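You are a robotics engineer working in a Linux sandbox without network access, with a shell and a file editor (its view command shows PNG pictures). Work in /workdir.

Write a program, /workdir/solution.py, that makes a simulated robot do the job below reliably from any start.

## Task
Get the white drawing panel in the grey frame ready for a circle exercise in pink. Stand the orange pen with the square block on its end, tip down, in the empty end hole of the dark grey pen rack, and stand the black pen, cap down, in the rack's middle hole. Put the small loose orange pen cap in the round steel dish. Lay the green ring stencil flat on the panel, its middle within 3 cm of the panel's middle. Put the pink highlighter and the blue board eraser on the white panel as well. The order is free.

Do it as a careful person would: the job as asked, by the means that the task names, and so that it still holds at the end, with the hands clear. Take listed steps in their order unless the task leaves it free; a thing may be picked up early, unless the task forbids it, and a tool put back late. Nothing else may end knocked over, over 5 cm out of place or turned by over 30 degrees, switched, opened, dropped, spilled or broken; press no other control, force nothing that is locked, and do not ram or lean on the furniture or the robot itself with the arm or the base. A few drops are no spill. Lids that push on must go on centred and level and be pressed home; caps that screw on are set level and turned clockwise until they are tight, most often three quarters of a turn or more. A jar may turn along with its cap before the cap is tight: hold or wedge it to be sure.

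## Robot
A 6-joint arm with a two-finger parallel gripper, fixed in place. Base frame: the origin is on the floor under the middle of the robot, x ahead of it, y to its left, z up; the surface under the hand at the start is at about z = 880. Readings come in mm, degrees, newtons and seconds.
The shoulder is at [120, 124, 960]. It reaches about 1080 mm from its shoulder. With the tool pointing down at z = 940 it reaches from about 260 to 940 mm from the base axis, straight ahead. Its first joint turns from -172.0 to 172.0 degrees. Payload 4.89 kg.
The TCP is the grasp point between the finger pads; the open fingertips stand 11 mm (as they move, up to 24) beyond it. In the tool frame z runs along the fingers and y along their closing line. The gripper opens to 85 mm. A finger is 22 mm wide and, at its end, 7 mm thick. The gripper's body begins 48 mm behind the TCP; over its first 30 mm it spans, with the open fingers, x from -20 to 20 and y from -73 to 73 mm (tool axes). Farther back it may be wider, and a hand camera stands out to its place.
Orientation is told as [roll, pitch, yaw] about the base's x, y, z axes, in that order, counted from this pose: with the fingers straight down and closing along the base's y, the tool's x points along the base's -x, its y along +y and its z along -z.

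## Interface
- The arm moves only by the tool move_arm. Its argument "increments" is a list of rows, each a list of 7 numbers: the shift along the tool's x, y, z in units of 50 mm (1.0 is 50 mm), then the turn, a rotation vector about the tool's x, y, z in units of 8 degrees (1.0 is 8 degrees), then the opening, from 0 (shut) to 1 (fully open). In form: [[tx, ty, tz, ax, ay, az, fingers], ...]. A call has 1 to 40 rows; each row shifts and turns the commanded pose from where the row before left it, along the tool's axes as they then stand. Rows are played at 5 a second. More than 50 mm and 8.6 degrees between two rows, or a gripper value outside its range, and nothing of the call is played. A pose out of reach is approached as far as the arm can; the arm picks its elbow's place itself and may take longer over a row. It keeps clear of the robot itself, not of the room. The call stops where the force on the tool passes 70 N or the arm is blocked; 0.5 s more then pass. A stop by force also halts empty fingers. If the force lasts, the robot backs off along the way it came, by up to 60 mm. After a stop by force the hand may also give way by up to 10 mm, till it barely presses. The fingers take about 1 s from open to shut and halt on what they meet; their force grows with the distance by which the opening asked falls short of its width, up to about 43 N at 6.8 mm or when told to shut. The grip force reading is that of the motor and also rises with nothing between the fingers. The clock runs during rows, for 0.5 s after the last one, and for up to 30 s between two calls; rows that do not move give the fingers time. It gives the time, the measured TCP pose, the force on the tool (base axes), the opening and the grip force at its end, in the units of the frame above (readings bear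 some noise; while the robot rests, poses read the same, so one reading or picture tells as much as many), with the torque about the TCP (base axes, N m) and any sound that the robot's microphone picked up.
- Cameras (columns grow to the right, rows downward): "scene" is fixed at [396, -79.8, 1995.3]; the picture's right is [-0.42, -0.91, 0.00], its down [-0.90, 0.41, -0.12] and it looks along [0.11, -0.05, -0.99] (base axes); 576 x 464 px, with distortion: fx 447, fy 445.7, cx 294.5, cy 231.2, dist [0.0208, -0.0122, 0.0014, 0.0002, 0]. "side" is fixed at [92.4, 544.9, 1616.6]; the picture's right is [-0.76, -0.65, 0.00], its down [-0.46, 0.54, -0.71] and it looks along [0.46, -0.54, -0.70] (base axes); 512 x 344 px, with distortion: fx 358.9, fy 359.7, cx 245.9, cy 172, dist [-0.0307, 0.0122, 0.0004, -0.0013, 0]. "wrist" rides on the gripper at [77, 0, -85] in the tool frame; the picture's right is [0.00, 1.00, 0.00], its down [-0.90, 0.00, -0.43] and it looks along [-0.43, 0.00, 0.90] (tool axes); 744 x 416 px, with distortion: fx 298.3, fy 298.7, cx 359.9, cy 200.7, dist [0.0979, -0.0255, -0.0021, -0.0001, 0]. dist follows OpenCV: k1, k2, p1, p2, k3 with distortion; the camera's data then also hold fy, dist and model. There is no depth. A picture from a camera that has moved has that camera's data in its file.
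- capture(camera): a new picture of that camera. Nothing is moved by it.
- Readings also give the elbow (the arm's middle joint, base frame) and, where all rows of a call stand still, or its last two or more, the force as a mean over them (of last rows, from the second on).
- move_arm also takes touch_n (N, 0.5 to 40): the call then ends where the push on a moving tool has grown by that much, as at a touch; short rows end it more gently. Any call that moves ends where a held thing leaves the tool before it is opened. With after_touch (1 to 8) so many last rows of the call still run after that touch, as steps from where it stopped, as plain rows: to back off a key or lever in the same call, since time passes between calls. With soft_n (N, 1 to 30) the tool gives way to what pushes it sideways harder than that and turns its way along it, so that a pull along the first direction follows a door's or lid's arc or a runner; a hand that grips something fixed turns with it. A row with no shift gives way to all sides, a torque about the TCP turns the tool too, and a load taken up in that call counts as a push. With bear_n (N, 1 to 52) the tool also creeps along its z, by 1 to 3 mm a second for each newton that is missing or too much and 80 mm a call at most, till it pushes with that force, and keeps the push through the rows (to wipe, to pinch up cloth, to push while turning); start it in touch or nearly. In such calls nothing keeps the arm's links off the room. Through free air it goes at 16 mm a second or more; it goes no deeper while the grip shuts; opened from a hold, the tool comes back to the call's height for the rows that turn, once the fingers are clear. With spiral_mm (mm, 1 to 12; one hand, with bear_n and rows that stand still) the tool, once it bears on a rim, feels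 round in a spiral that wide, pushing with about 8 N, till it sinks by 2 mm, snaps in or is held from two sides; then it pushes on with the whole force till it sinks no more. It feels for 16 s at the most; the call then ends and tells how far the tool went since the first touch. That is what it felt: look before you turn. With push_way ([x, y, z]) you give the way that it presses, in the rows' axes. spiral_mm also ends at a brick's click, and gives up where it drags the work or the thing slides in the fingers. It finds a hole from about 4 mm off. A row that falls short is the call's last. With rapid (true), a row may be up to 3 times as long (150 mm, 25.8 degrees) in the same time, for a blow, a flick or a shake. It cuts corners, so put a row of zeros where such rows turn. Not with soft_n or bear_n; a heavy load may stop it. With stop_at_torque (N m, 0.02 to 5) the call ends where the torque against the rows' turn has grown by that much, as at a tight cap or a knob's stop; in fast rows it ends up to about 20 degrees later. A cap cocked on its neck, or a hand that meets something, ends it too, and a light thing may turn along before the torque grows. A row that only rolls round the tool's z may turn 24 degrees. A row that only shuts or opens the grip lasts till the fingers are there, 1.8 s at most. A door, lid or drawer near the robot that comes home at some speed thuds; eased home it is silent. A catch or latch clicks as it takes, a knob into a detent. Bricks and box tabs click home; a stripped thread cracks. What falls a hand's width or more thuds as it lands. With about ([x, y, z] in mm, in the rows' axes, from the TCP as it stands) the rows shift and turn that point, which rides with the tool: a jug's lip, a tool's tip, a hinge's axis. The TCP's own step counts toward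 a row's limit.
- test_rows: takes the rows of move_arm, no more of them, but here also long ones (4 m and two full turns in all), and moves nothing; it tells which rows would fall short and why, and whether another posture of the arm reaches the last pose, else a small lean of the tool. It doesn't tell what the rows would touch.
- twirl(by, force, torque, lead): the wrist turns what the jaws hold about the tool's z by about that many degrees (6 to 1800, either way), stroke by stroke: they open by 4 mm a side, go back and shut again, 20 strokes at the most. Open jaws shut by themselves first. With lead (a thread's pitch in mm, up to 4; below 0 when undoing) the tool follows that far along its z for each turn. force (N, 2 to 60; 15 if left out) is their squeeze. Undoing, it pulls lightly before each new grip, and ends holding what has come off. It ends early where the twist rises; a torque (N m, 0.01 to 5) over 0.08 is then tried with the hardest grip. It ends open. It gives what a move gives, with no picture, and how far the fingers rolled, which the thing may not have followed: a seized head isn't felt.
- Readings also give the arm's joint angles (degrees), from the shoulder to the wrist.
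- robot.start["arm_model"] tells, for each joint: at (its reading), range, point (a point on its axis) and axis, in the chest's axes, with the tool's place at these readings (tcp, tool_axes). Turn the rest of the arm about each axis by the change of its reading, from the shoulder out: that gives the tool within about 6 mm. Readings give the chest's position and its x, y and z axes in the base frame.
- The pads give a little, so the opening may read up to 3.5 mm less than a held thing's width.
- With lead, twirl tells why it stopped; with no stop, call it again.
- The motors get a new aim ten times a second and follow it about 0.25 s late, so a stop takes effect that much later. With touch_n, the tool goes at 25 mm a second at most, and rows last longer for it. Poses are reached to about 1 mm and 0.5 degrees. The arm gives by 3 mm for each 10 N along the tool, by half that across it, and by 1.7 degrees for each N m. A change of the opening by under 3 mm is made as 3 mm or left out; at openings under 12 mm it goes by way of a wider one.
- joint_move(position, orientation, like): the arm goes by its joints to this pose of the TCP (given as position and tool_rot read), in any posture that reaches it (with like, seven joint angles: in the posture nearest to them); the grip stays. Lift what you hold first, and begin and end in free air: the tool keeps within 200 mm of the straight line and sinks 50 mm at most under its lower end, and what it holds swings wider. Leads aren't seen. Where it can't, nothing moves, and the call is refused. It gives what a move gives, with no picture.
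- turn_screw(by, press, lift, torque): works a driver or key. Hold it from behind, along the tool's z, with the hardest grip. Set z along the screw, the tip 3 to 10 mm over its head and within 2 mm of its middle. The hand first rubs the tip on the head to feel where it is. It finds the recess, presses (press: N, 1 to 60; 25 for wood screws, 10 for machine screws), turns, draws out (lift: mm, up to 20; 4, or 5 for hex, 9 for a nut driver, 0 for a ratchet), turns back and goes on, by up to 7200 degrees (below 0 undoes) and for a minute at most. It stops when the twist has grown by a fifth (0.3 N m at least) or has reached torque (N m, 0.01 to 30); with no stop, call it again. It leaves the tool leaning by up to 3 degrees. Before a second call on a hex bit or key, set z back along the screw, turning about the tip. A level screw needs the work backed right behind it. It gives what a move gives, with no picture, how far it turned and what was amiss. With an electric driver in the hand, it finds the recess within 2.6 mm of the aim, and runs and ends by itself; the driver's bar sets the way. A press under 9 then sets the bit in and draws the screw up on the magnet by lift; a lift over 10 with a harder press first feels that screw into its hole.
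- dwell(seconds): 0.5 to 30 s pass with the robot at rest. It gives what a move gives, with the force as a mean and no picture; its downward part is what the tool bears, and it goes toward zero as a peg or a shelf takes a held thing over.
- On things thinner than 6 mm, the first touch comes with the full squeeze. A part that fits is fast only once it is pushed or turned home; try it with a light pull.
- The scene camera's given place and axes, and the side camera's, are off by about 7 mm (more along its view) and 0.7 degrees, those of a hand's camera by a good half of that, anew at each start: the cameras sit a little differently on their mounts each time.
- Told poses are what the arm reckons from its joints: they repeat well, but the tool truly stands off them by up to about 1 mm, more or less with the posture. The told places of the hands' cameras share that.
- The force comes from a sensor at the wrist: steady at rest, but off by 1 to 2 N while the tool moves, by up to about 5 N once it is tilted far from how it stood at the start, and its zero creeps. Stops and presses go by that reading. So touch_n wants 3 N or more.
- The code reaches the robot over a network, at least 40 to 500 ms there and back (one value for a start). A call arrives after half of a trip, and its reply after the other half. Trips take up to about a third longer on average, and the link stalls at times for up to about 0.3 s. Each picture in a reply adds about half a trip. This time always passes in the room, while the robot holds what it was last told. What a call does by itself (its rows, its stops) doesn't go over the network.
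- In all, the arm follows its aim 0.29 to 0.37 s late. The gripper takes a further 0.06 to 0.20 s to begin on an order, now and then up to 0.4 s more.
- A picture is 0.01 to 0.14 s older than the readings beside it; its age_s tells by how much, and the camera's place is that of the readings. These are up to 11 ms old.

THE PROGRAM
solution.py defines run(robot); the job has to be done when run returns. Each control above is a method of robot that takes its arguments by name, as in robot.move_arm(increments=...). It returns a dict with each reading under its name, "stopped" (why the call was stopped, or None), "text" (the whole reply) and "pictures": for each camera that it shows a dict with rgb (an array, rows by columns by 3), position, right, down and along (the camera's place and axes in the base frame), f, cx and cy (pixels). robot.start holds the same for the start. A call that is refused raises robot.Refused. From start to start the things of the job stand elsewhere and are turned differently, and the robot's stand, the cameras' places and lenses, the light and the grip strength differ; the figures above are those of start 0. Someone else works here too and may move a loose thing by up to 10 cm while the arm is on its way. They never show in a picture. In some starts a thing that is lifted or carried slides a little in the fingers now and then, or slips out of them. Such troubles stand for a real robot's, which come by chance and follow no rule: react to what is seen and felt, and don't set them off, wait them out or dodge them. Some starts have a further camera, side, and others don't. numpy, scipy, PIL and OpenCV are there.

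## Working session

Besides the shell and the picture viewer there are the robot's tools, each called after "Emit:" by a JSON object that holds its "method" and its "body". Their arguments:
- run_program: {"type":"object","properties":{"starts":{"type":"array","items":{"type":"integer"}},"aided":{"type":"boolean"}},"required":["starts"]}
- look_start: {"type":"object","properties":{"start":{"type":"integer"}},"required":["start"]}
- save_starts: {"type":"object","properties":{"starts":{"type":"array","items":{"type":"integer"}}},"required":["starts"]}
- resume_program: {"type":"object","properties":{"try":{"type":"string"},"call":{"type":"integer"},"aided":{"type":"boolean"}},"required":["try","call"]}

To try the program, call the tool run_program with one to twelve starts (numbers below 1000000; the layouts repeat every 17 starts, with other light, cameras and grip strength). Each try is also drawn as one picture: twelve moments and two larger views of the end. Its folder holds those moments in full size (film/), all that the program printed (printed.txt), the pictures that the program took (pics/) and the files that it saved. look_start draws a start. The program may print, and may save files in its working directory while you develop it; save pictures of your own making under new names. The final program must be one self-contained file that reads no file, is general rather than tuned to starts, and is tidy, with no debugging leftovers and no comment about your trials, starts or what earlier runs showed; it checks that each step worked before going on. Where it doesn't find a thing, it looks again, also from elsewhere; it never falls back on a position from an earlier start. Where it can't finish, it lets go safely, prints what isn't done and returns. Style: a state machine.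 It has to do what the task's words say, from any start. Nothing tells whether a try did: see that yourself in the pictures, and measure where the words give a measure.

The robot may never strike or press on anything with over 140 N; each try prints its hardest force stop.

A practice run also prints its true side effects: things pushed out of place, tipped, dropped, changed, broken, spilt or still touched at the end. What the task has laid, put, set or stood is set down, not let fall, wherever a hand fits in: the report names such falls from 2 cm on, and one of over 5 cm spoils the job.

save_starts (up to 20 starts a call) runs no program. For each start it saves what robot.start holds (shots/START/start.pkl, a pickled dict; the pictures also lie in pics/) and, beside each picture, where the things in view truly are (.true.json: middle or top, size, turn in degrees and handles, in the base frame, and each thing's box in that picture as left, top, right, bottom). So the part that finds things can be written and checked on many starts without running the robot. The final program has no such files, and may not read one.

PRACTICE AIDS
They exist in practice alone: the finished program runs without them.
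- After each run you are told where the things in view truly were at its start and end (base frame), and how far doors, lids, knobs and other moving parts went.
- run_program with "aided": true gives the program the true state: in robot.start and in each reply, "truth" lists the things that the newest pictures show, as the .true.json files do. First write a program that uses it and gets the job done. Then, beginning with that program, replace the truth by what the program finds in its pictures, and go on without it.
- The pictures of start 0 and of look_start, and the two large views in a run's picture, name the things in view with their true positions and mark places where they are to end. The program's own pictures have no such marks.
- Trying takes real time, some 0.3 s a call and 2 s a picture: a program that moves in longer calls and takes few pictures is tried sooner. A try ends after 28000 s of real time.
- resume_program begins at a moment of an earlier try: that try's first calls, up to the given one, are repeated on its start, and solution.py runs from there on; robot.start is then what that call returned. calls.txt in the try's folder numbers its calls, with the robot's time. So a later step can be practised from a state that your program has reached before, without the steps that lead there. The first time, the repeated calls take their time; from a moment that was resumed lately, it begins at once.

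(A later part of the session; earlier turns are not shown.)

```bash
cd /workdir && cat src/e_arm.py src/f_plan.py
```

```text
# --------------------------------------------------------------------------
# The arm's shape, and ways that keep it clear
# --------------------------------------------------------------------------

SHOULDER = np.array([60.0, 0.0, 960.0])
SIDE_OFFSET, UPPER_ARM, FOREARM, WRIST_LINK, TOOL_LENGTH = 134.0, 425.0, 392.0, 100.0, 242.0
JOINT_RANGES = np.array([(-166, 166), (-52, 108), (14, 152), (-60, 265), (25, 139), (-170, 170)])
BASE_RADIUS, LINK_RADIUS = 175.0, 62.0
FULL_OPENING = 85.0


def posture(at, axes):
    """The joint angles for a series of tool poses, and points along the arm's outer links."""
    def dot(first, second):
        return np.sum(first * second, axis=-1)

    pointing = axes[:, :, 2]
    wrist = at - TOOL_LENGTH * pointing - SHOULDER
    aside = np.arcsin(SIDE_OFFSET / np.maximum(np.hypot(wrist[:, 0], wrist[:, 1]), SIDE_OFFSET))
    swing = np.arctan2(wrist[:, 1], wrist[:, 0]) - aside
    ahead = np.column_stack([np.cos(swing), np.sin(swing), 0 * swing])
    side = np.cross(Z, ahead)
    link = np.cross(pointing, side)
    link /= np.linalg.norm(link, axis=1, keepdims=True) + 1e-9
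    end = wrist - WRIST_LINK * link - SIDE_OFFSET * side
    bend = np.arccos(np.clip((dot(end, end) - UPPER_ARM ** 2 - FOREARM ** 2) / (2 * UPPER_ARM * FOREARM), -1, 1))
    lean = np.arctan2(dot(end, ahead), end[:, 2]) - np.arctan2(FOREARM * np.sin(bend),
                                                               UPPER_ARM + FOREARM * np.cos(bend))
    nod = lean + bend + np.arctan2(link[:, 2], dot(link, ahead))
    spin = np.arctan2(dot(link, axes[:, :, 1]), -dot(link, axes[:, :, 0]))
    joints = np.degrees(np.column_stack([swing, lean, bend, nod, np.arccos(dot(pointing, side)), spin]))
    elbow = UPPER_ARM * (np.sin(lean)[:, None] * ahead + np.cos(lean)[:, None] * Z)
    points = [wrist, wrist - 40 * pointing, wrist - WRIST_LINK * link, wrist - 1.3 * WRIST_LINK * link,
              end + 65 * side, end - 35 * side] + [end + share * (elbow - end) for share in np.arange(0, 1.1, 0.2)]
    return joints, np.stack(points, axis=1) + SHOULDER


def joint_margin(joints, links):
    """By how many degrees the joints are within their ranges, and clear of the robot's mast and its head."""
    swing, lean = joints[:, :2].T
    limits = [swing - np.interp(lean, [-8, 0, 20, 27, 44], [-103, -107, -107, -108.5, -115]),
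              swing - np.interp(links[:, 4, 2], [1350, 1380, 1470], [-120, -103, -84]),
              lean - np.interp(swing, [18, 26, 40, 80, 100], [-52, -24, -14, -9, -3])]
    return np.column_stack([joints - JOINT_RANGES[:, 0], JOINT_RANGES[:, 1] - joints, *limits]).min(axis=1)


def hand_shape(opening):
    """Balls (x, y, z, radius) that fill the gripper and its camera, in the tool's frame."""
    tip, inner = finger_reach(opening), opening / 2
    pad = [(x, inner + 3.5, tip - back, 4.0) for x in (-7, 0, 7) for back in (4, 12, 21, 30)]
    links = [(x, y, z, 12.0) for x in (-8, 8) for y, z in
             [(inner + 11, tip - 42), *np.linspace((inner + 18, tip - 56), (60, -80), 4), (35, -80)]]
    finger = np.array(pad + links)
    body = [(0, 0, -88, 40), (0, 0, -125, 46), (0, 0, -165, 46), (0, 0, -205, 48),
            (82, 0, -96, 32), (50, 0, -110, 28)]
    return np.vstack([finger, finger * (1, -1, 1, 1), body])


@dataclass
class Room:
    """What a hand of some shape has to keep clear of, and by how much sideways and in height."""

    obstacles: list
    floor: float
    shape: np.ndarray
    sideways: float
    above: float

    def slack(self, at, axes):
        """For each of a series of tool poses: by how much it is clear, and by how much in reach."""
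        joints, links = posture(at, axes)
        balls = np.concatenate([np.einsum("nij,kj->nki", axes, self.shape[:, :3]) + at[:, None], links], axis=1)
        radii = np.concatenate([self.shape[:, 3], np.full(links.shape[1], LINK_RADIUS)])
        apart = distances(balls, self.obstacles, self.sideways - self.above) - self.above
        slack = (np.minimum(apart, balls[..., 2] - self.floor + 2.0) - radii).min(axis=1)
        return np.column_stack([slack, joint_margin(joints, links)])

    def fits(self, *poses):
        return all(self.slack(pose.at[None], pose.axes[None]).min() > 0 for pose in poses)


class Move:
    """The tool's way from one pose to another.

    A station on it has five numbers: the place of the foot (a point that rides
    with the tool), and the shares of the turn about the vertical and of the lean.
    """

    def __init__(self, start, goal, foot=(0.0, 0.0, 0.0)):
        self.foot = np.array(foot, float)
        self.ends = np.array([(*start(foot), 0, 0), (*goal(foot), 1, 1)])
        self.yaw, goal_yaw = self.unwound_yaw(start), self.unwound_yaw(goal)
        self.swing = goal_yaw - self.yaw
        self.stance = turn(Z, -self.yaw) @ start.axes
        self.lean = turn_vector(turn(Z, -goal_yaw) @ goal.axes @ self.stance.T)

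    @staticmethod
    def unwound_yaw(pose):
        """The tool's yaw, counted so that going from one to another keeps the last joint in range."""
        joints = posture(pose.at[None], pose.axes[None])[0][0]
        rough = joints[0] - joints[-1]
        return rough + wrap(bearing(pose.axes[:, 1]) - 90 - rough)

    def poses(self, stations):
        """The tool's places and axes at these stations."""
        swings = Rotation.from_rotvec(np.radians(np.outer(self.yaw + stations[:, 3] * self.swing, Z)))
        leans = Rotation.from_rotvec(np.radians(np.outer(stations[:, 4], self.lean)))
        axes = (swings * leans).as_matrix() @ self.stance
        return stations[:, :3] - axes @ self.foot, axes

    def way(self, stations=None, step=44.0, turn_step=7.2):
        """The poses through the stations, or straight to the goal; each stretch starts and ends gently."""
        stations = self.ends if stations is None else stations
        series = [np.array(stations[:1], float)]
        for first, second in zip(stations, stations[1:]):
            change = np.subtract(second, first)
            angle = abs(change[3] * self.swing) + abs(change[4]) * length(self.lean)
            steps = max((length(change[:3]) + np.radians(angle) * length(self.foot)) / step, angle / turn_step)
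            shares = np.cumsum([0.4] + [1.0] * int(np.ceil(steps - 0.8)) + [0.4])
            series.append(first + np.outer(shares / shares[-1], change))
        return self.poses(np.vstack(series))

    def is_clear(self, room, first, second):
        """Out of a tight place a way counts as clear as long as it gets no tighter."""
        for step in (80.0, 14.0):
            at, axes = self.way([first, second], step, 0.35 * step)
            slack = room.slack(at, axes)
            if np.any(slack < np.minimum(np.maximum.accumulate(slack) - 1.0, 0.0)):
                return False
            if np.abs(np.diff(posture(at, axes)[0], axis=0)).max() > 180:
                return False
        return True

    def waypoints(self, heights):
        """Stations spread around the straight line, at these heights, with and without the lean."""
        first, last = self.ends[:, :2]
        span = length(last - first) + 1e-6
        along = turn(Z, bearing(last - first))[:2, :2]
        places = [(*first, 0.0), (*last, 1.0)] + [(*(first + near[:2]), 0.0) for near in disc(100.0, 0.0)[::2]]
        for ahead, aside in itertools.product(np.arange(-150, span + 200, 90), np.arange(-360, 361, 90)):
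            places.append((*(first + along @ (ahead, aside)), np.clip(ahead / span, 0, 1)))
        leans = (0, 1) if length(self.lean) > 15 else (1,)
        return [(x, y, z, share, lean) for x, y, share in places for z in heights for lean in leans]

    def search(self, room, heights, height_cost=0.0, allowed=None):
        """The stations of a short clear way (A*), or None."""
        if not height_cost and self.is_clear(room, *self.ends):
            return self.ends
        nodes = np.array(self.waypoints({*heights, *self.ends[:, 2]}))
        if allowed:
            nodes = nodes[allowed(nodes[:, :3])]
        free = np.concatenate([room.slack(*self.poses(part)).min(axis=1) > 0 for part in np.array_split(nodes, 20)])
        nodes = np.vstack([self.ends, nodes[free]])
        rate = 1 + height_cost * (np.maximum(nodes[:, 2] - min(heights), 0) + 0.5 * length(self.lean) * nodes[:, 4])
        turning = 2.0 * np.array([abs(self.swing), length(self.lean)])

        def costs_from(node):
            change = np.abs(nodes - nodes[node])
            flat = np.hypot(change[:, 0], change[:, 1])
            return flat * np.maximum(rate, rate[node]) + change[:, 2] + change[:, 3:] @ turning

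        ahead = 1.3 * (np.linalg.norm(nodes[:, :3] - nodes[1, :3], axis=1) + (1 - nodes[:, 3:]) @ turning)
        queue, reached, checks = [(0.0, 0.0, (0,))], np.zeros(len(nodes), bool), 0
        while queue and checks < 900:
            _, cost, path = heapq.heappop(queue)
            node = path[-1]
            if reached[node]:
                continue
            checks += 1
            if node and not self.is_clear(room, nodes[path[-2]], nodes[node]):
                continue
            if node == 1:
                return nodes[list(path)]
            reached[node] = True
            change, costs = nodes - nodes[node], cost + 40 + costs_from(node)
            in_line = (np.hypot(change[:, 0], change[:, 1]) < 1) | (np.abs(change[:, 2]) < 1)
            for other in np.flatnonzero(in_line & (change[:, 4] >= 0) & ~reached):
                heapq.heappush(queue, (costs[other] + ahead[other], costs[other], (*path, other)))
        return None


# --------------------------------------------------------------------------
# The robot
# --------------------------------------------------------------------------


class Arm:
    """Moves the robot along poses and takes its pictures."""

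    def __init__(self, robot):
        self.robot = robot
        self.reading = robot.start
        self.aim, self.asked = self.tool, FULL_OPENING
        self.mount_error = Pose(np.zeros(3), np.eye(3))

    @property
    def tool(self):
        axes = Rotation.from_euler("xyz", self.reading["tool_rot"], degrees=True).as_matrix() @ TOOL_DOWN
        return Pose(np.array(self.reading["position"], float), axes)

    @property
    def opening(self):
        return float(self.reading["opening"])

    def play(self, steps, **options):
        """Tells whether the steps ended at a touch; any other stop is a setback."""
        rows = [[*map(float, step), self.asked / FULL_OPENING] for step in steps]
        self.reading = self.robot.move_arm(increments=rows, **options)
        stopped = self.reading["stopped"]
        if stopped or np.any(steps):
            self.aim = self.tool
        if stopped and not ("touch_n" in options and "as was asked" in stopped):
            raise Setback(stopped)
        return bool(stopped)

    def follow(self, at, axes, **options):
        for first in range(1, len(at), 36):
            steps, here = [], self.aim
            for there in map(Pose, at[first:first + 36], axes[first:first + 36]):
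                change = here.inverse() @ there
                shift, spin = change.at / 50.0, turn_vector(change.axes) / 8.0
                parts = int(max(length(shift), length(spin))) + 1
                steps += [np.concatenate([shift, spin]) / parts] * parts
                here = there
            if self.play((steps + [np.zeros(6)] * 2)[:40], **options):
                return True
        if length(self.tool.at - at[-1]) > 8.0 and not options:
            raise Setback("the arm fell short of a pose")
        return False

    def go(self, goal):
        self.follow(*Move(self.tool, goal).way())

    def lower(self, by, force=4.0):
        """Lowers the tool slowly, and tells whether it touched something."""
        return self.follow(*Move(self.tool, self.tool.shifted(-by * Z)).way(step=3.5), touch_n=force)

    def set_opening(self, opening):
        self.asked = opening
        self.play([np.zeros(6)] * 3)

    def look(self, camera="wrist", at_fingers=False):
        self.reading = {**self.reading, **self.robot.capture(camera=camera)}
        view = View(self.reading["pictures"][camera])
        if camera == "wrist":
            view.camera = view.told @ self.mount_error
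            if not at_fingers:
                view.hide_fingers(self.tool, self.opening)
        return view


# --------------------------------------------------------------------------
# Where to look from, how to hold a thing and where to take it
# --------------------------------------------------------------------------


@dataclass
class Handling:
    """How a thing is held.

    width: between the pads.  opening: on the way down.  squeeze: the opening asked for to hold it.
    spots: where along its length the pads may go.  gaps: left under the fingertips.
    turns, pitches, rolls: how the tool may stand to it.  lift: how high it is carried.
    """

    width: float
    opening: float
    spots: tuple
    gaps: tuple
    turns: tuple = (0, 180)
    pitches: tuple = (0, 12, -12, 24, -24, 36, -36)
    rolls: tuple = (0, 10, -10, 20, -20)
    squeeze: float = 0.0
    lift: float = 36.0


CARRYING = {
    "cap": Handling(12.0, 36.0, (0, 7, -7), (1.5, 7.5), rolls=(0,), squeeze=7.0),
    "black pen": Handling(11.2, 30.0, (0, 17, -17, 35, -35), (0.0,)),
    "orange pen": Handling(25.0, 42.0, (56,), (2.0, 7.5)),
    "eraser": Handling(44.0, 66.0, (0, 22, -22), (5.0, 12.0)),
    "highlighter": Handling(17.0, 36.0, (0, 20, -20, 38, -38), (1.5, 5.0)),
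    # The ring is so thin that it pops out of a firm pinch.
    "ring": Handling(72.0, 80.0, (0, 7, -7), (0.0,), pitches=(0,), rolls=(0,), squeeze=71.0, lift=19.0),
}
UPENDING = {
    "black pen": Handling(11.2, 30.0, (17,), (0.0,), turns=(0,), pitches=(45,), rolls=(0,)),
    "orange pen": Handling(25.0, 42.0, (56,), (2.0, 7.5), turns=(0,), pitches=(45,), rolls=(0,)),
}
DRAGGING = Handling(0.0, 0.0, (0,), (0.0,), pitches=(0, 8, -8, 16, -16, 24, -24), rolls=(0,))
HOLE_OF = {"black pen": 0, "orange pen": 2}
HOVER, DESCENT, WITHDRAWAL, DRAG_SLACK = 105.0, 36.0, 65.0, 13.0
HIGH_OVER_HOLE, LOW_OVER_HOLE = 42.0, 14.0


@dataclass
class Grip:
    """The tool's pose at the thing, and the thing's pose in the tool once it is held.

    floor: the height of what is under the fingertips.  gap: how far over it they are to shut.
    bite: how far the pads reach past the thing's middle.
    """

    handling: Handling
    tool: Pose
    held: Pose
    floor: float
    gap: float
    bite: float

    @property
    def hover(self):
        return self.tool @ Pose(-HOVER * Z, np.eye(3))


@dataclass
class Delivery:
    """The thing's pose at the end, and the tool's poses on the way to over there."""

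    goal: Pose
    way: tuple
    low: bool = True


def leaning(yaw, pitch=0.0, roll=0.0):
    """The tool's axes; with no lean the camera trails when the tool moves along the yaw."""
    return turn(Z, yaw) @ turn(X, roll) @ turn(Y, pitch) @ TOOL_DOWN


def outward(point):
    return bearing(point - SHOULDER)


def angle_between(first, second):
    return length(turn_vector(first.axes.T @ second.axes))


class Planner:
    def __init__(self, bench, mount):
        self.bench = bench
        self.mount = mount

    def room(self, opening, sideways, above, without=(), load=()):
        shape = np.vstack([hand_shape(opening), *[(*point, 0.0) for point in load]])
        return Room(self.bench.obstacles(without), self.bench.height, shape, sideways, above)

    def travel(self, start, goal):
        """The poses of an empty hand on its way, or None."""
        move = Move(start, goal)
        stations = move.search(self.room(FULL_OPENING, 20.0, 12.0), self.bench.height + np.array([220, 320]))
        return None if stations is None else move.way(stations)

    def viewpoints(self, point, distance, tilt, swing):
        """Tool poses from which the wrist camera sees a point, the nearest to the wish first."""
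        room = self.room(FULL_OPENING, 24.0, 16.0)
        ray = self.mount((0.0, -0.15 * distance, distance))
        squint = np.degrees(np.arccos(self.mount.axes[2, 2]))
        changes = itertools.product((0, 25, -25, 50, -50, 85, -85), (0, 12, -15, 25), (0, 60, 120))
        for turned, tilted, raised in sorted(changes, key=lambda change: np.abs(change) @ (1, 3, 0.8)):
            axes = leaning(outward(point) + swing + turned, -squint - tilt - tilted)
            pose = Pose(point - axes @ ray + raised * Z, axes)
            if room.fits(pose):
                yield pose

    def grip(self, sighting, handling, yaw, pitch, roll, spot, gap):
        pose, is_round, heading = sighting.pose, not sighting.model.period, turn(Z, yaw) @ X
        axes, centre = leaning(yaw, pitch, roll), pose.at + spot * (heading if is_round else pose.axes[:, 0])
        tips = np.vstack([fingertips(handling.opening), fingertips(handling.width)]) @ axes.T
        floor = self.bench.surface(centre + tips - tips.mean(axis=0)).max()
        tool = Pose(centre + axes[:, 2] * (floor + gap - tips[:, 2].min() - centre[2]) / axes[2, 2], axes)
        held = tool.inverse() @ Pose(pose.at, turn(heading, roll) @ pose.axes)
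        lower_side = tool.inverse()(centre)[2] + abs(held.axes[1, 2]) * handling.width / 2
        return Grip(handling, tool, held, floor, gap, finger_reach(handling.width) - lower_side)

    def grips(self, name, sighting, handling, tool):
        """The grips that can be reached, the easiest from the tool's present pose first."""
        pose = sighting.pose
        yaws = pose.yaw + np.array(handling.turns) if sighting.model.period else \
            self.bench.pose("panel").yaw + np.arange(0, 360, 30)
        options = [(option, self.grip(sighting, handling, *option)) for option in
                   itertools.product(yaws, handling.pitches, handling.rolls, handling.spots, handling.gaps)]

        def effort(option):
            (yaw, pitch, roll, spot, gap), grip = option
            turning = abs(wrap(yaw - outward(pose.at))) + angle_between(tool, grip.tool)
            return abs(pitch) + 2.5 * abs(roll) + 0.8 * abs(spot) + gap + turning / 8 + 40 * max(1 - grip.bite, 0)

        near, far = self.room(handling.opening, 4.0, 0.5, [name]), self.room(FULL_OPENING, 22.0, 14.0)
        for _, grip in sorted(options, key=effort):
            if near.fits(*(grip.tool.shifted(up * Z) for up in (0, DESCENT, 70))) and far.fits(grip.hover):
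                yield grip

    def goals(self, name, model):
        """The poses in which a thing may end, each with a cost."""
        bench, panel, yaws = self.bench, self.bench.pose("panel"), range(0, 360, 15)
        if name in HOLE_OF:
            hole, across = bench.hole(HOLE_OF[name]), bench.pose("rack").yaw + 90
            middle = hole + (model.half[0] - HOLE_DEPTH) * Z
            return [(Pose(middle, turn(Z, across + yaw) @ turn(Y, -90)), 2 * abs(wrap(2 * yaw))) for yaw in yaws]
        if name in ("cap", "ring"):
            x, y, _ = bench.pose("dish" if name == "cap" else "panel").at
            return [(bench.resting(model, x, y, panel.yaw + yaw), 0) for yaw in yaws]
        usual = 90.0 if name == "eraser" else -90.0
        return [(bench.resting(model, *panel((0, y, 0))[:2], panel.yaw + yaw), abs(y - usual))
                for y in (90, -90, 100, -100, 80, -80) for yaw in (0, 180)]

    def resting_places(self, name, model, near):
        """Free places at the front of the bench, each with a cost."""
        obstacles, places = self.bench.obstacles([name]), []
        for x, y in itertools.product((-340, -300), range(-650, 300, 50)):
            point = self.bench.pose("panel")((x, y, 0))
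            pose = self.bench.resting(model, point[0], point[1], outward(point))
            if distances(pose(hull(model)), obstacles).min() > 45:
                places.append((pose, length(point - near)))
        return sorted(places, key=lambda place: place[1])

    def arrivals(self, name, model, tool, held, goals):
        """The goals at which the hand can let go, the easiest first, each with the move to over it."""
        handling, floor = CARRYING[name], self.bench.height
        carrying = self.room(handling.width, 12.0, 4.0, [name], held(hull(model)))
        releasing = self.room(handling.width + 12, 3.0, 0.5, [name])

        def effort(option):
            end = option[0] @ held.inverse()
            return option[1] + 0.3 * abs(Move(tool, end).swing) + abs(wrap(end.yaw + 180 - outward(end.at))) * 0.5

        for goal, _ in sorted(goals, key=effort):
            tips = (goal @ held.inverse())(fingertips(handling.width))
            goal = goal.shifted(max(np.max(self.bench.surface(tips) - tips[:, 2]), 0.0) * Z)
            end = goal @ held.inverse()
            foot = held(-model.half[0] * X if is_upright(goal) else -model.half[2] * Z)
            height = RACK_TOP + HIGH_OVER_HOLE if is_upright(goal) else \
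                DISH_TOP + 9 if name == "cap" else handling.lift
            over = end.shifted((floor + height - end(foot)[2]) * Z)
            if (releasing.fits(end, end @ Pose(-WITHDRAWAL * Z, np.eye(3)))
                    and carrying.fits(over, over if is_upright(goal) else end.shifted(12 * Z))):
                lifted = tool.shifted(max(floor + handling.lift - tool(foot)[2], 0.0) * Z)
                yield goal, Move(lifted, over, foot)

    def delivery(self, name, model, tool, held, goals):
        """A low way from the tool's pose to over one of the goals, or None."""
        carrying = self.room(CARRYING[name].width, 12.0, 4.0, [name], held(hull(model)))
        heights = self.bench.height + CARRYING[name].lift + np.array([0, 13, 25, 140])
        for goal, move in itertools.islice(self.arrivals(name, model, tool, held, goals), 2):
            stations = move.search(carrying, heights, 0.06, lambda places: self.bench.covers(places, 50.0))
            if stations is not None:
                low = stations[:, 2].max() < max(move.ends[1, 2], heights[2]) + 1
                return Delivery(goal, move.way([(*tool(move.foot), 0, 0), *stations], step=32.0), low)
        return None

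    def direct(self, name, sighting, handling, tool, goals):
        """A grip and a delivery to one of the goals, a low one if there is any; or None."""
        useful = (grip for grip in itertools.islice(self.grips(name, sighting, handling, tool), 80)
                  if any(self.arrivals(name, sighting.model, grip.tool, grip.held, goals)))
        plans = []
        for grip in itertools.islice(useful, 8):
            delivery = self.delivery(name, sighting.model, grip.tool, grip.held, goals)
            if delivery and delivery.low:
                return grip, delivery
            if delivery:
                plans.append((grip, delivery))
        return plans[0] if plans else None

    def staged(self, name, sighting, tool, goals):
        """As direct, to a place from which a pen can be upended."""
        for place in self.resting_places(name, sighting.model, sighting.pose.at)[:10]:
            if self.direct(name, Sighting(sighting.model, place[0]), UPENDING[name], tool, goals):
                plan = self.direct(name, sighting, CARRYING[name], tool, [place])
                if plan:
                    return plan
        return None

    def dragged(self, name, sighting, tool):
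        """As direct, for sliding the ring to the panel's middle or to a freer place close by."""
        bench, pose, panel = self.bench, sighting.pose, self.bench.pose("panel")
        obstacles, room = bench.obstacles([name]), self.room(0.0, 2.0, -2.0, [name])

        def crowding(goal):
            return 0.1 * length(goal.at - panel.at) - min(distances(goal(hull(sighting.model)), obstacles).min(), 40)

        goals = [bench.resting(sighting.model, *place[:2], 0.0)
                 for place in [panel.at, *(pose.at + disc(65.0, 0.0)[::2])] if bench.covers(place, 50.0)]
        grips = list(itertools.islice(self.grips(name, sighting, DRAGGING, tool), 8))
        for goal, grip in itertools.product([goals[0], *sorted(goals[1:], key=crowding)[:4]], grips):
            pull = (goal.at - pose.at) * (1, 1, 0)
            move = Move(grip.tool, grip.tool.shifted(pull * (1 + DRAG_SLACK / length(pull))))
            if move.is_clear(room, *move.ends):
                return grip, Delivery(goal, move.way(step=4.0))
        return None

    def transfer(self, name, tool, stubborn=False):
        """A grip and a delivery to where the thing belongs, or else to where it is easier to take; or None."""
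        sighting = self.bench.seen[name]
        goals = self.goals(name, sighting.model)
        if name in UPENDING:
            return self.direct(name, sighting, UPENDING[name], tool, goals) or self.staged(name, sighting, tool, goals)
        plan = self.direct(name, sighting, CARRYING[name], tool, goals)
        if name == "ring" and (stubborn or not plan or plan[0].bite < 0.5):
            return self.dragged(name, sighting, tool) or plan
        return plan
```

```bash
cd /workdir && sed -n 1,45p runs/023_start11/log.txt | cut -c1-200; cat pic.py mont.py; ls runs/023_start11/pics | head -12
```

```text
SURVEY bench
    mv t=4.4 n=18 [143.3, 472.5, 1189.8] [0.3, 0.1, 79.9] F[0.6, 0.2, 0.3] o=85.0/85 g=0.0  
   PIC 1 scene t=4.4
     search panel r=850 0.6s [(0.8, [801.0, 122.0, 880.0], 0)] 
     search rack r=850 1.5s [(0.8, [542.0, -205.0, 880.0], 90), (0.8, [542.0, -205.0, 880.0], 90)] 
     search dish r=850 0.8s [(1.08, [501.0, 365.0, 880.0], 0)] true-est [-1.1  0.9 21. ]
     search ring r=850 0.5s [(0.8, [479.0, -610.0, 881.0], 0)] true-est [-2.   8.6  0. ]
     search eraser r=850 1.9s [(0.89, [923.0, -339.0, 894.0], 107), (0.89, [923.0, -339.0, 894.0], 107), (0.89, [923.0, -339.0, 894.0], 107)] true-est [-6.2  5.4  0. ]
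     search highlighter r=850 2.7s [(0.8, [700.0, -254.0, 888.0], 31), (0.8, [700.0, -254.0, 888.0], 31), (0.8, [700.0, -254.0, 888.0], 31)] true-est [ 0.2  7.1 -0.5]
     search cap r=850 2.1s [(0.72, [541.0, 119.0, 894.0], 0), (0.51, [846.0, 431.0, 886.0], -158)] true-est [-1.3  0.5 -0.5]
     search black pen r=850 8.2s [(0.84, [429.0, 25.0, 886.0], 0), (0.56, [399.0, 24.0, 886.0], -179)] true-est [-0.9  3.5  0.4]
     search orange pen r=850 4.5s [(0.67, [815.0, 217.0, 894.0], 18)] true-est [-6.3  0.2 -0.3]
CALIBRATE bench
    mv t=34.7 n=28 [625.2, -149.2, 1085.7] [-0.3, -25.6, 66.4] F[-0.5, 0.8, -0.2] o=85.0/85 g=0.1  
   PIC 2 wrist t=34.7
    mv t=39.1 n=16 [621.8, -37.5, 1110.4] [0.2, -7.4, -3.8] F[-0.2, -0.1, 0.5] o=85.0/85 g=0.2  
   PIC 3 wrist t=39.1
    mv t=43.5 n=16 [639.2, 73.8, 1082.6] [-0.3, -25.5, -73.7] F[0.0, -0.8, 0.6] o=85.0/85 g=0.0  
   PIC 4 wrist t=43.5
    mv t=49.7 n=24 [471.5, -118.0, 1039.1] [-0.3, -60.4, 21.2] F[-3.7, 0.5, -1.3] o=85.0/85 g=0.1  
   PIC 5 wrist t=49.7
    mv t=53.3 n=12 [457.4, -27.0, 1187.8] [0.3, -25.7, -3.9] F[-1.9, 0.5, 0.2] o=85.0/85 g=0.1  
   PIC 6 wrist t=53.3
   calib (array([-4.9, -3.2, 12.5]), array([-5.3, -0.1, -1.3]), np.float64(880.538399140284)) 1.1s
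    mv t=57.6 n=10 [690.3, 104.2, 1076.2] [-0.1, -25.4, 9.2] F[-2.2, -0.4, -0.1] o=85.0/85 g=0.0  
   PIC 7 wrist t=57.6
     search panel r=224 0.7s [(0.98, [801.0, 121.0, 881.0], 0), (0.98, [801.0, 121.0, 881.0], 0)] true-est [-1.2  3.8  2.5]
     search orange pen r=130 1.6s [(0.65, [812.0, 214.0, 895.0], 18)] true-est [-3.4  3.  -0.8]
    mv t=63.8 n=12 [439.8, -160.4, 1076.7] [-0.2, -25.6, -23.0] F[-1.5, -0.5, 0.1] o=85.0/85 g=0.0  
   PIC 8 wrist t=63.8
     search rack r=224 0.6s [(0.59, [537.0, -203.0, 881.0], 93)] true-est [ 3.3  3.1 33.5]
    mv t=68.6 n=15 [361.1, -341.7, 1054.5] [0.5, -45.6, 36.8] F[-3.0, 1.2, -1.3] o=85.0/85 g=0.1  
   PIC 9 wrist t=68.6
     search rack r=266 1.0s [] 
    mv t=75.1 n=22 [378.5, -358.9, 1190.3] [-0.1, -0.2, -48.5] F[-0.2, -0.2, 0.1] o=85.0/85 g=0.1  
    mv t=82.8 n=34 [145.6, 473.6, 1190.2] [-0.1, 0.2, 79.6] F[0.3, -0.1, 0.4] o=85.0/85 g=0.0  
   PIC 10 scene t=82.8
     search rack r=850 1.7s [(0.8, [542.0, -205.0, 881.0], 90), (0.8, [542.0, -205.0, 881.0], 90)] 
    mv t=91.8 n=28 [439.6, -159.7, 1073.5] [0.0, -25.1, -22.8] F[-1.2, 0.2, 0.3] o=85.0/85 g=0.1  
   PIC 11 wrist t=91.8
     search rack r=224 1.0s [(0.6, [537.0, -204.0, 881.0], 93)] true-est [ 3.1  3.9 33.5]
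     search highlighter r=130 0.9s [(0.73, [688.0, -250.0, 889.0], 32), (0.73, [688.0, -250.0, 889.0], 32), (0.7, [695.0, -245.0, 889.0], 33)] true-est [12.3  2.6 -1. ]
CHOOSE bench
FIND cap
    mv t=96.8 n=9 [433.3, 92.5, 1076.5] [0.1, -25.8, 13.5] F[-1.9, 0.3, -0.3] o=85.0/85 g=0.1  
import glob,json,sys
def pic(run,n):
    fs=sorted(f for f in glob.glob(f'runs/{run}/pics/*.png') if not f.split('/')[-1].startswith('000'))
    return fs[n-1]
if __name__=='__main__': print(*[pic(sys.argv[1],int(n)) for n in sys.argv[2:]])
import cv2, numpy as np, sys
def mont(files,out,cols=2,scale=1.0):
    ims=[cv2.imread(f) if isinstance(f,str) else f for f in files]
    h=max(i.shape[0] for i in ims); w=max(i.shape[1] for i in ims)
    o=[]
    for f,i in zip(files,ims):
        c=np.zeros((h,w,3),np.uint8); c[:i.shape[0],:i.shape[1]]=i
        if scale!=1: c=cv2.resize(c,None,fx=scale,fy=scale,interpolation=cv2.INTER_AREA if scale<1 else cv2.INTER_CUBIC)
        if isinstance(f,str): cv2.putText(c,f.split('/')[-1][:-4],(3,12),0,0.45,(0,255,255),1)
        o.append(c)
    while len(o)%cols: o.append(np.zeros_like(o[0]))
    cv2.imwrite(out,np.vstack([np.hstack(o[i:i+cols]) for i in range(0,len(o),cols)]))
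if __name__=='__main__':
    mont(sys.argv[4:],sys.argv[1],int(sys.argv[2]),float(sys.argv[3]))
000_scene.json
000_scene.png
000_side.json
000_side.png
000_wrist.json
000_wrist.png
002_scene.json
002_scene.png
005_wrist.json
005_wrist.png
007_wrist.json
007_wrist.png
```

```bash
cd /workdir && python mont.py v/a.png 2 1.0 $(python pic.py 023_start11 8 9 3 7)
```

```text
(no output)
```

View /workdir/v/a.png

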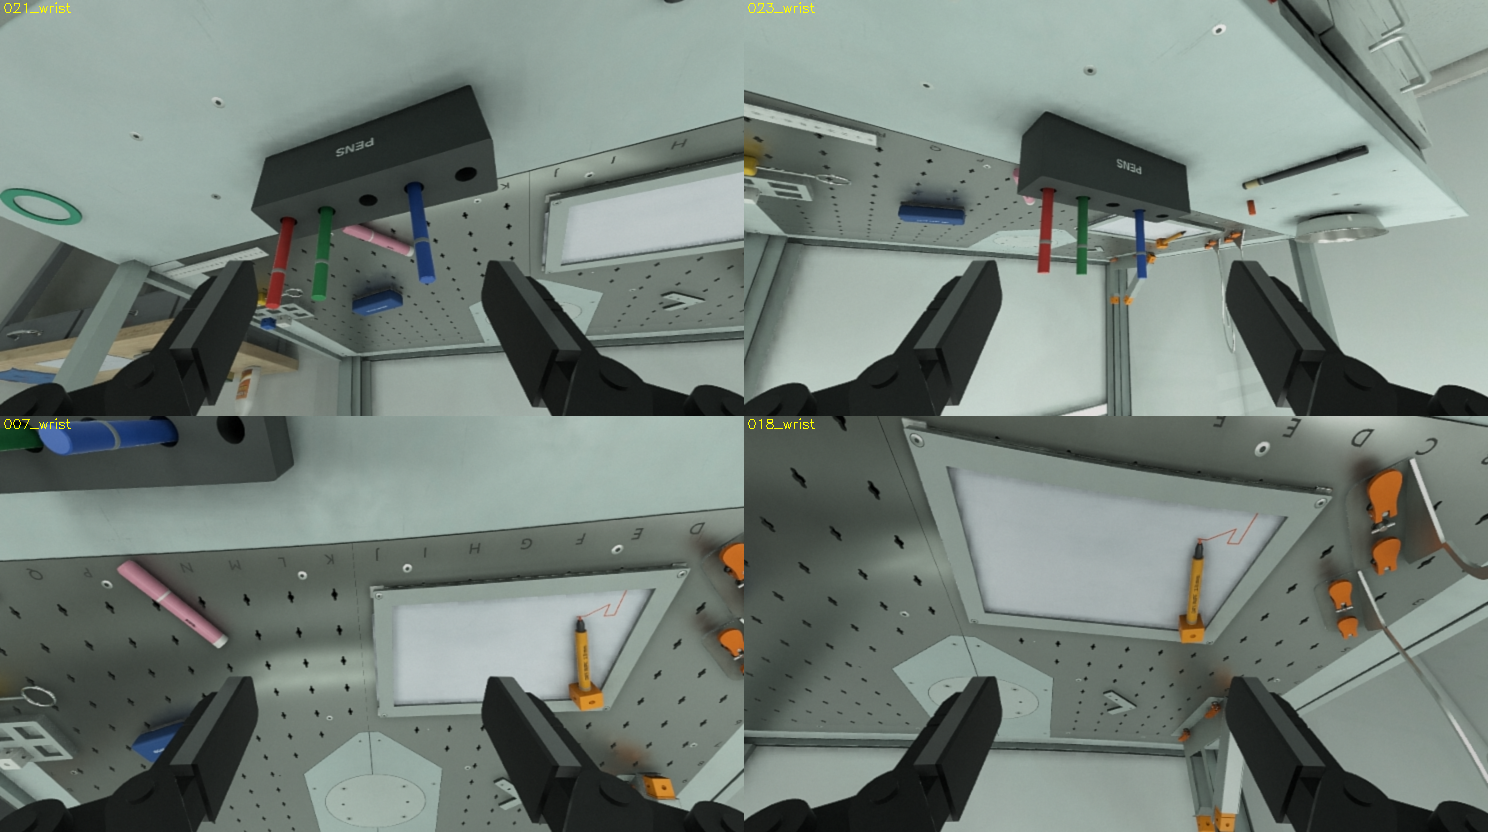

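```bash
cd /workdir && grep -h "calib" runs/019_*/log.txt runs/023_*/log.txt runs/018_*/log.txt | cut -c1-120; grep "search\|held:\|hole" runs/023_start11/log.txt | grep -v "search rack" | sed -n 10,60p | cut -c1-170
```

```text
   calib (array([3.7, 3. , 2.8]), array([-2.7, -2.5,  3.8]), np.float64(879.9813683040668)) 0.8s
   calib (array([-2.5, -2. ,  2.6]), array([-3.6,  3.9,  2. ]), np.float64(878.3567891296349)) 0.9s
   calib (array([ 1.9,  0.6, -2.6]), array([-0.4,  3.2, -0.1]), np.float64(878.6883231231643)) 1.0s
   calib (array([-1.5,  1.9,  4.5]), array([-1.5,  1.6, -0.4]), np.float64(880.837299089168)) 1.0s
   calib (array([-0.8, -0.6, -2.9]), array([ 0.4, -0.1, -0.6]), np.float64(878.7872935259587)) 0.8s
   calib (array([-1.3,  3.6,  1.1]), array([-1.2,  2.4,  1.9]), np.float64(882.7868244588369)) 0.9s
   calib (array([ -0.8,  -0.5, -10.2]), array([0.3, 3.1, 1.4]), np.float64(879.1056534515782)) 1.0s
   calib (array([ 0.4, -2.7,  0.8]), array([ 3.8,  3.3, -2.6]), np.float64(881.0483918649064)) 0.8s
   calib (array([-4.9, -3.2, 12.5]), array([-5.3, -0.1, -1.3]), np.float64(880.538399140284)) 1.1s
   calib (array([-2.6, -1.9,  0.8]), array([-4.1,  4. ,  1.8]), np.float64(878.5509472744604)) 1.1s
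   calib (array([1.8, 6.3, 6.1]), array([-2.1, -0.2,  1.2]), np.float64(880.490099443332)) 0.8s
   calib (array([0.9, 2.4, 0.9]), array([-1.1, -2.2, -0.8]), np.float64(882.7359143363465)) 1.0s
   calib (array([-1.5, -5.6,  3.2]), array([-1.6, -1.6, -2.1]), np.float64(880.1308022486792)) 1.0s
   calib (array([-0.3,  0.7,  2.3]), array([1.3, 1.8, 0.3]), np.float64(880.1284856003759)) 0.9s
   calib (array([-4.5, -3.2, 12.2]), array([-5.1, -0.9, -0.9]), np.float64(880.2146658962206)) 1.0s
   calib (array([0.2, 0.4, 1.1]), array([-2.1,  2.1,  1.6]), np.float64(880.5925196040648)) 0.8s
     search orange pen r=130 1.6s [(0.65, [812.0, 214.0, 895.0], 18)] true-est [-3.4  3.  -0.8]
     search highlighter r=130 0.9s [(0.73, [688.0, -250.0, 889.0], 32), (0.73, [688.0, -250.0, 889.0], 32), (0.7, [695.0, -245.0, 889.0], 33)] true-est [12.3  2.6 -1. ]
     search cap r=224 1.6s [(0.94, [538.0, 117.0, 894.0], 0), (0.94, [538.0, 117.0, 894.0], 0), (0.91, [546.0, 119.0, 886.0], 15)] true-est [ 1.9  2.3 -1. ]
     search dish r=130 0.8s [(0.7, [486.0, 336.0, 881.0], 0), (0.52, [497.0, 392.0, 881.0], 0), (0.5, [633.0, 367.0, 881.0], 0)] true-est [13.9 29.7 20.5]
     search dish r=224 0.8s [(0.79, [497.0, 360.0, 881.0], 0)] true-est [ 3.1  6.1 20.5]
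     search cap r=130 1.1s [(0.92, [539.0, 123.0, 894.0], 0), (0.92, [539.0, 123.0, 894.0], 0), (0.9, [547.0, 119.0, 886.0], 159)] true-est [ 1.5 -3.5 -1. ]
     search orange pen r=130 1.6s [(0.54, [802.0, 219.0, 895.0], 17)] true-est [ 7.3 -1.6 -0.8]
     search cap r=130 0.5s [(0.96, [539.0, 117.0, 894.0], 0), (0.55, [546.0, 122.0, 886.0], 37)] true-est [ 1.2  2.2 -1. ]
     search dish r=130 0.6s [(0.86, [501.0, 364.0, 881.0], 0)] true-est [-0.7  2.4 20.5]
     search cap r=224 1.4s [(0.97, [498.0, 357.0, 908.0], 0), (0.97, [498.0, 357.0, 908.0], 0), (0.93, [505.0, 364.0, 900.0], 41)] true-est [ 1.4  3.5 -1. ]
     search orange pen r=130 1.9s [(0.56, [802.0, 219.0, 895.0], 17)] true-est [ 6.5 -2.4 -0.8]
     search black pen r=224 1.8s [(0.87, [428.0, 25.0, 886.0], 1)] true-est [-0.1  2.7 -0.1]
     search ring r=130 0.2s [(0.95, [479.0, -596.0, 882.0], 0)] true-est [-2.  -5.4 -0.5]
     search black pen r=130 1.7s [(0.87, [424.0, 26.0, 886.0], 1), (0.55, [400.0, 25.0, 886.0], -179)] true-est [ 3.9  2.3 -0.1]
   held: tip moved (world) [ 5.3 -2.4 -2. ] turn [ 0.  -2.7  0.3] fit [61.3 80.4] true-est [-1.6  1.4  5.4] 2.5s
   hole [ 539.5 -202.4  948.5] (array([2.9, 1.3, 0. ]), np.float64(1.23))
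   held: tip moved (world) [ 4.6 -2.5 -2.7] turn [ 0.  -2.4  0.3] fit [76.5 96.5] true-est [-1.4  2.4  5.9] 2.4s
   hole [ 539.9 -202.4  948.5] (array([ 0.4, -0. ,  0. ]), np.float64(1.24))
   held: tip moved (world) [ 4.2 -2.1 -2.8] turn [ 0.  -2.2  0.1] fit [ 77.9 100. ] true-est [-0.9  1.6  5.6] 3.1s
   hole [ 540.5 -202.5  948.5] (array([ 0.5, -0.1,  0. ]), np.float64(1.24))
   held: tip moved (world) [ 4.  -2.  -2.8] turn [ 0.  -2.1  0.1] fit [ 77.7 100. ] true-est [-1.2  1.9  6.1] 2.2s
   hole [ 539.9 -202.3  948.5] (array([-0.5,  0.2,  0. ]), np.float64(1.24))
     search orange pen r=224 1.8s [(0.68, [813.0, 216.0, 895.0], 17)] true-est [-4.   1.1 -0.8]
     search orange pen r=224 1.7s [(0.69, [813.0, 216.0, 895.0], 17)] true-est [-4.2  1.1 -0.8]
     search orange pen r=224 1.8s [(0.68, [814.0, 216.0, 895.0], 18)] true-est [-4.6  1.2 -0.8]
     search eraser r=224 0.9s [(0.91, [915.0, -336.0, 895.0], 108), (0.91, [915.0, -336.0, 895.0], 108)] true-est [ 2.2  1.8 -0.5]
     search eraser r=130 1.0s [(0.93, [915.0, -335.0, 895.0], 108), (0.93, [915.0, -335.0, 895.0], 108), (0.93, [915.0, -335.0, 895.0], 108)] true-est [ 2.2  0.9 -0.5]
     search eraser r=224 0.9s [(0.95, [800.0, 39.0, 900.0], 0), (0.95, [800.0, 39.0, 900.0], 0), (0.95, [800.0, 39.0, 900.0], 0)] true-est [ 1.7  2.  -0.5]
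     search orange pen r=130 1.4s [(0.6, [811.0, 212.0, 895.0], 19)] true-est [-1.9  5.2 -0.8]
     search highlighter r=224 1.2s [(0.77, [694.0, -250.0, 889.0], 31), (0.77, [694.0, -250.0, 889.0], 31), (0.77, [694.0, -250.0, 889.0], 31)] true-est [ 6.   2.6 -1. ]
     search ring r=224 0.3s [(0.97, [475.0, -602.0, 882.0], 0)] true-est [ 2.3  0.7 -0.5]
     search ring r=130 0.3s [(0.93, [475.0, -601.0, 882.0], 0)] true-est [ 2.3  0.4 -0.5]
     search ring r=224 0.1s [] 
     search ring r=266 0.1s [] 
     search ring r=850 0.5s [(0.81, [477.0, -610.0, 882.0], 0)] true-est [-2.4  8.2 -0.5]
     search ring r=224 0.3s [(0.97, [473.0, -603.0, 882.0], 0)] true-est [ 1.9  0.7 -0.5]
     search ring r=130 0.3s [(0.93, [473.0, -603.0, 882.0], 0)] true-est [ 2.2  0.6 -0.5]
     search ring r=224 0.1s [] 
     search ring r=266 0.1s [] 
     search ring r=850 0.5s [(0.81, [476.0, -611.0, 882.0], 0)] true-est [-2.5  8.4 -0.5]
     search ring r=224 0.3s [(0.97, [471.0, -604.0, 882.0], 0)] true-est [ 1.9  0.9 -0.5]
     search ring r=130 0.3s [(0.94, [471.0, -604.0, 882.0], 0)] true-est [ 1.9  0.6 -0.5]
     search ring r=224 0.1s [] 
     search ring r=266 0.1s [] 
     search ring r=850 0.5s [(0.8, [474.0, -612.0, 882.0], 0)] true-est [-1.6  8.4 -0.5]
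     search ring r=224 0.3s [(0.97, [469.0, -605.0, 882.0], 0)] true-est [ 2.6  1.3 -0.5]
     search ring r=130 0.3s [(0.93, [469.0, -605.0, 882.0], 0)] true-est [ 2.8  0.6 -0.5]
     search ring r=224 0.3s [(0.97, [497.0, -538.0, 882.0], 0)] true-est [ 2.3  0.6 -0.5]
     search ring r=130 0.3s [(0.94, [497.0, -537.0, 882.0], 0)] true-est [ 2.2  0.2 -0.5]
     search ring r=224 0.1s [] 
     search ring r=266 0.1s [] 
```

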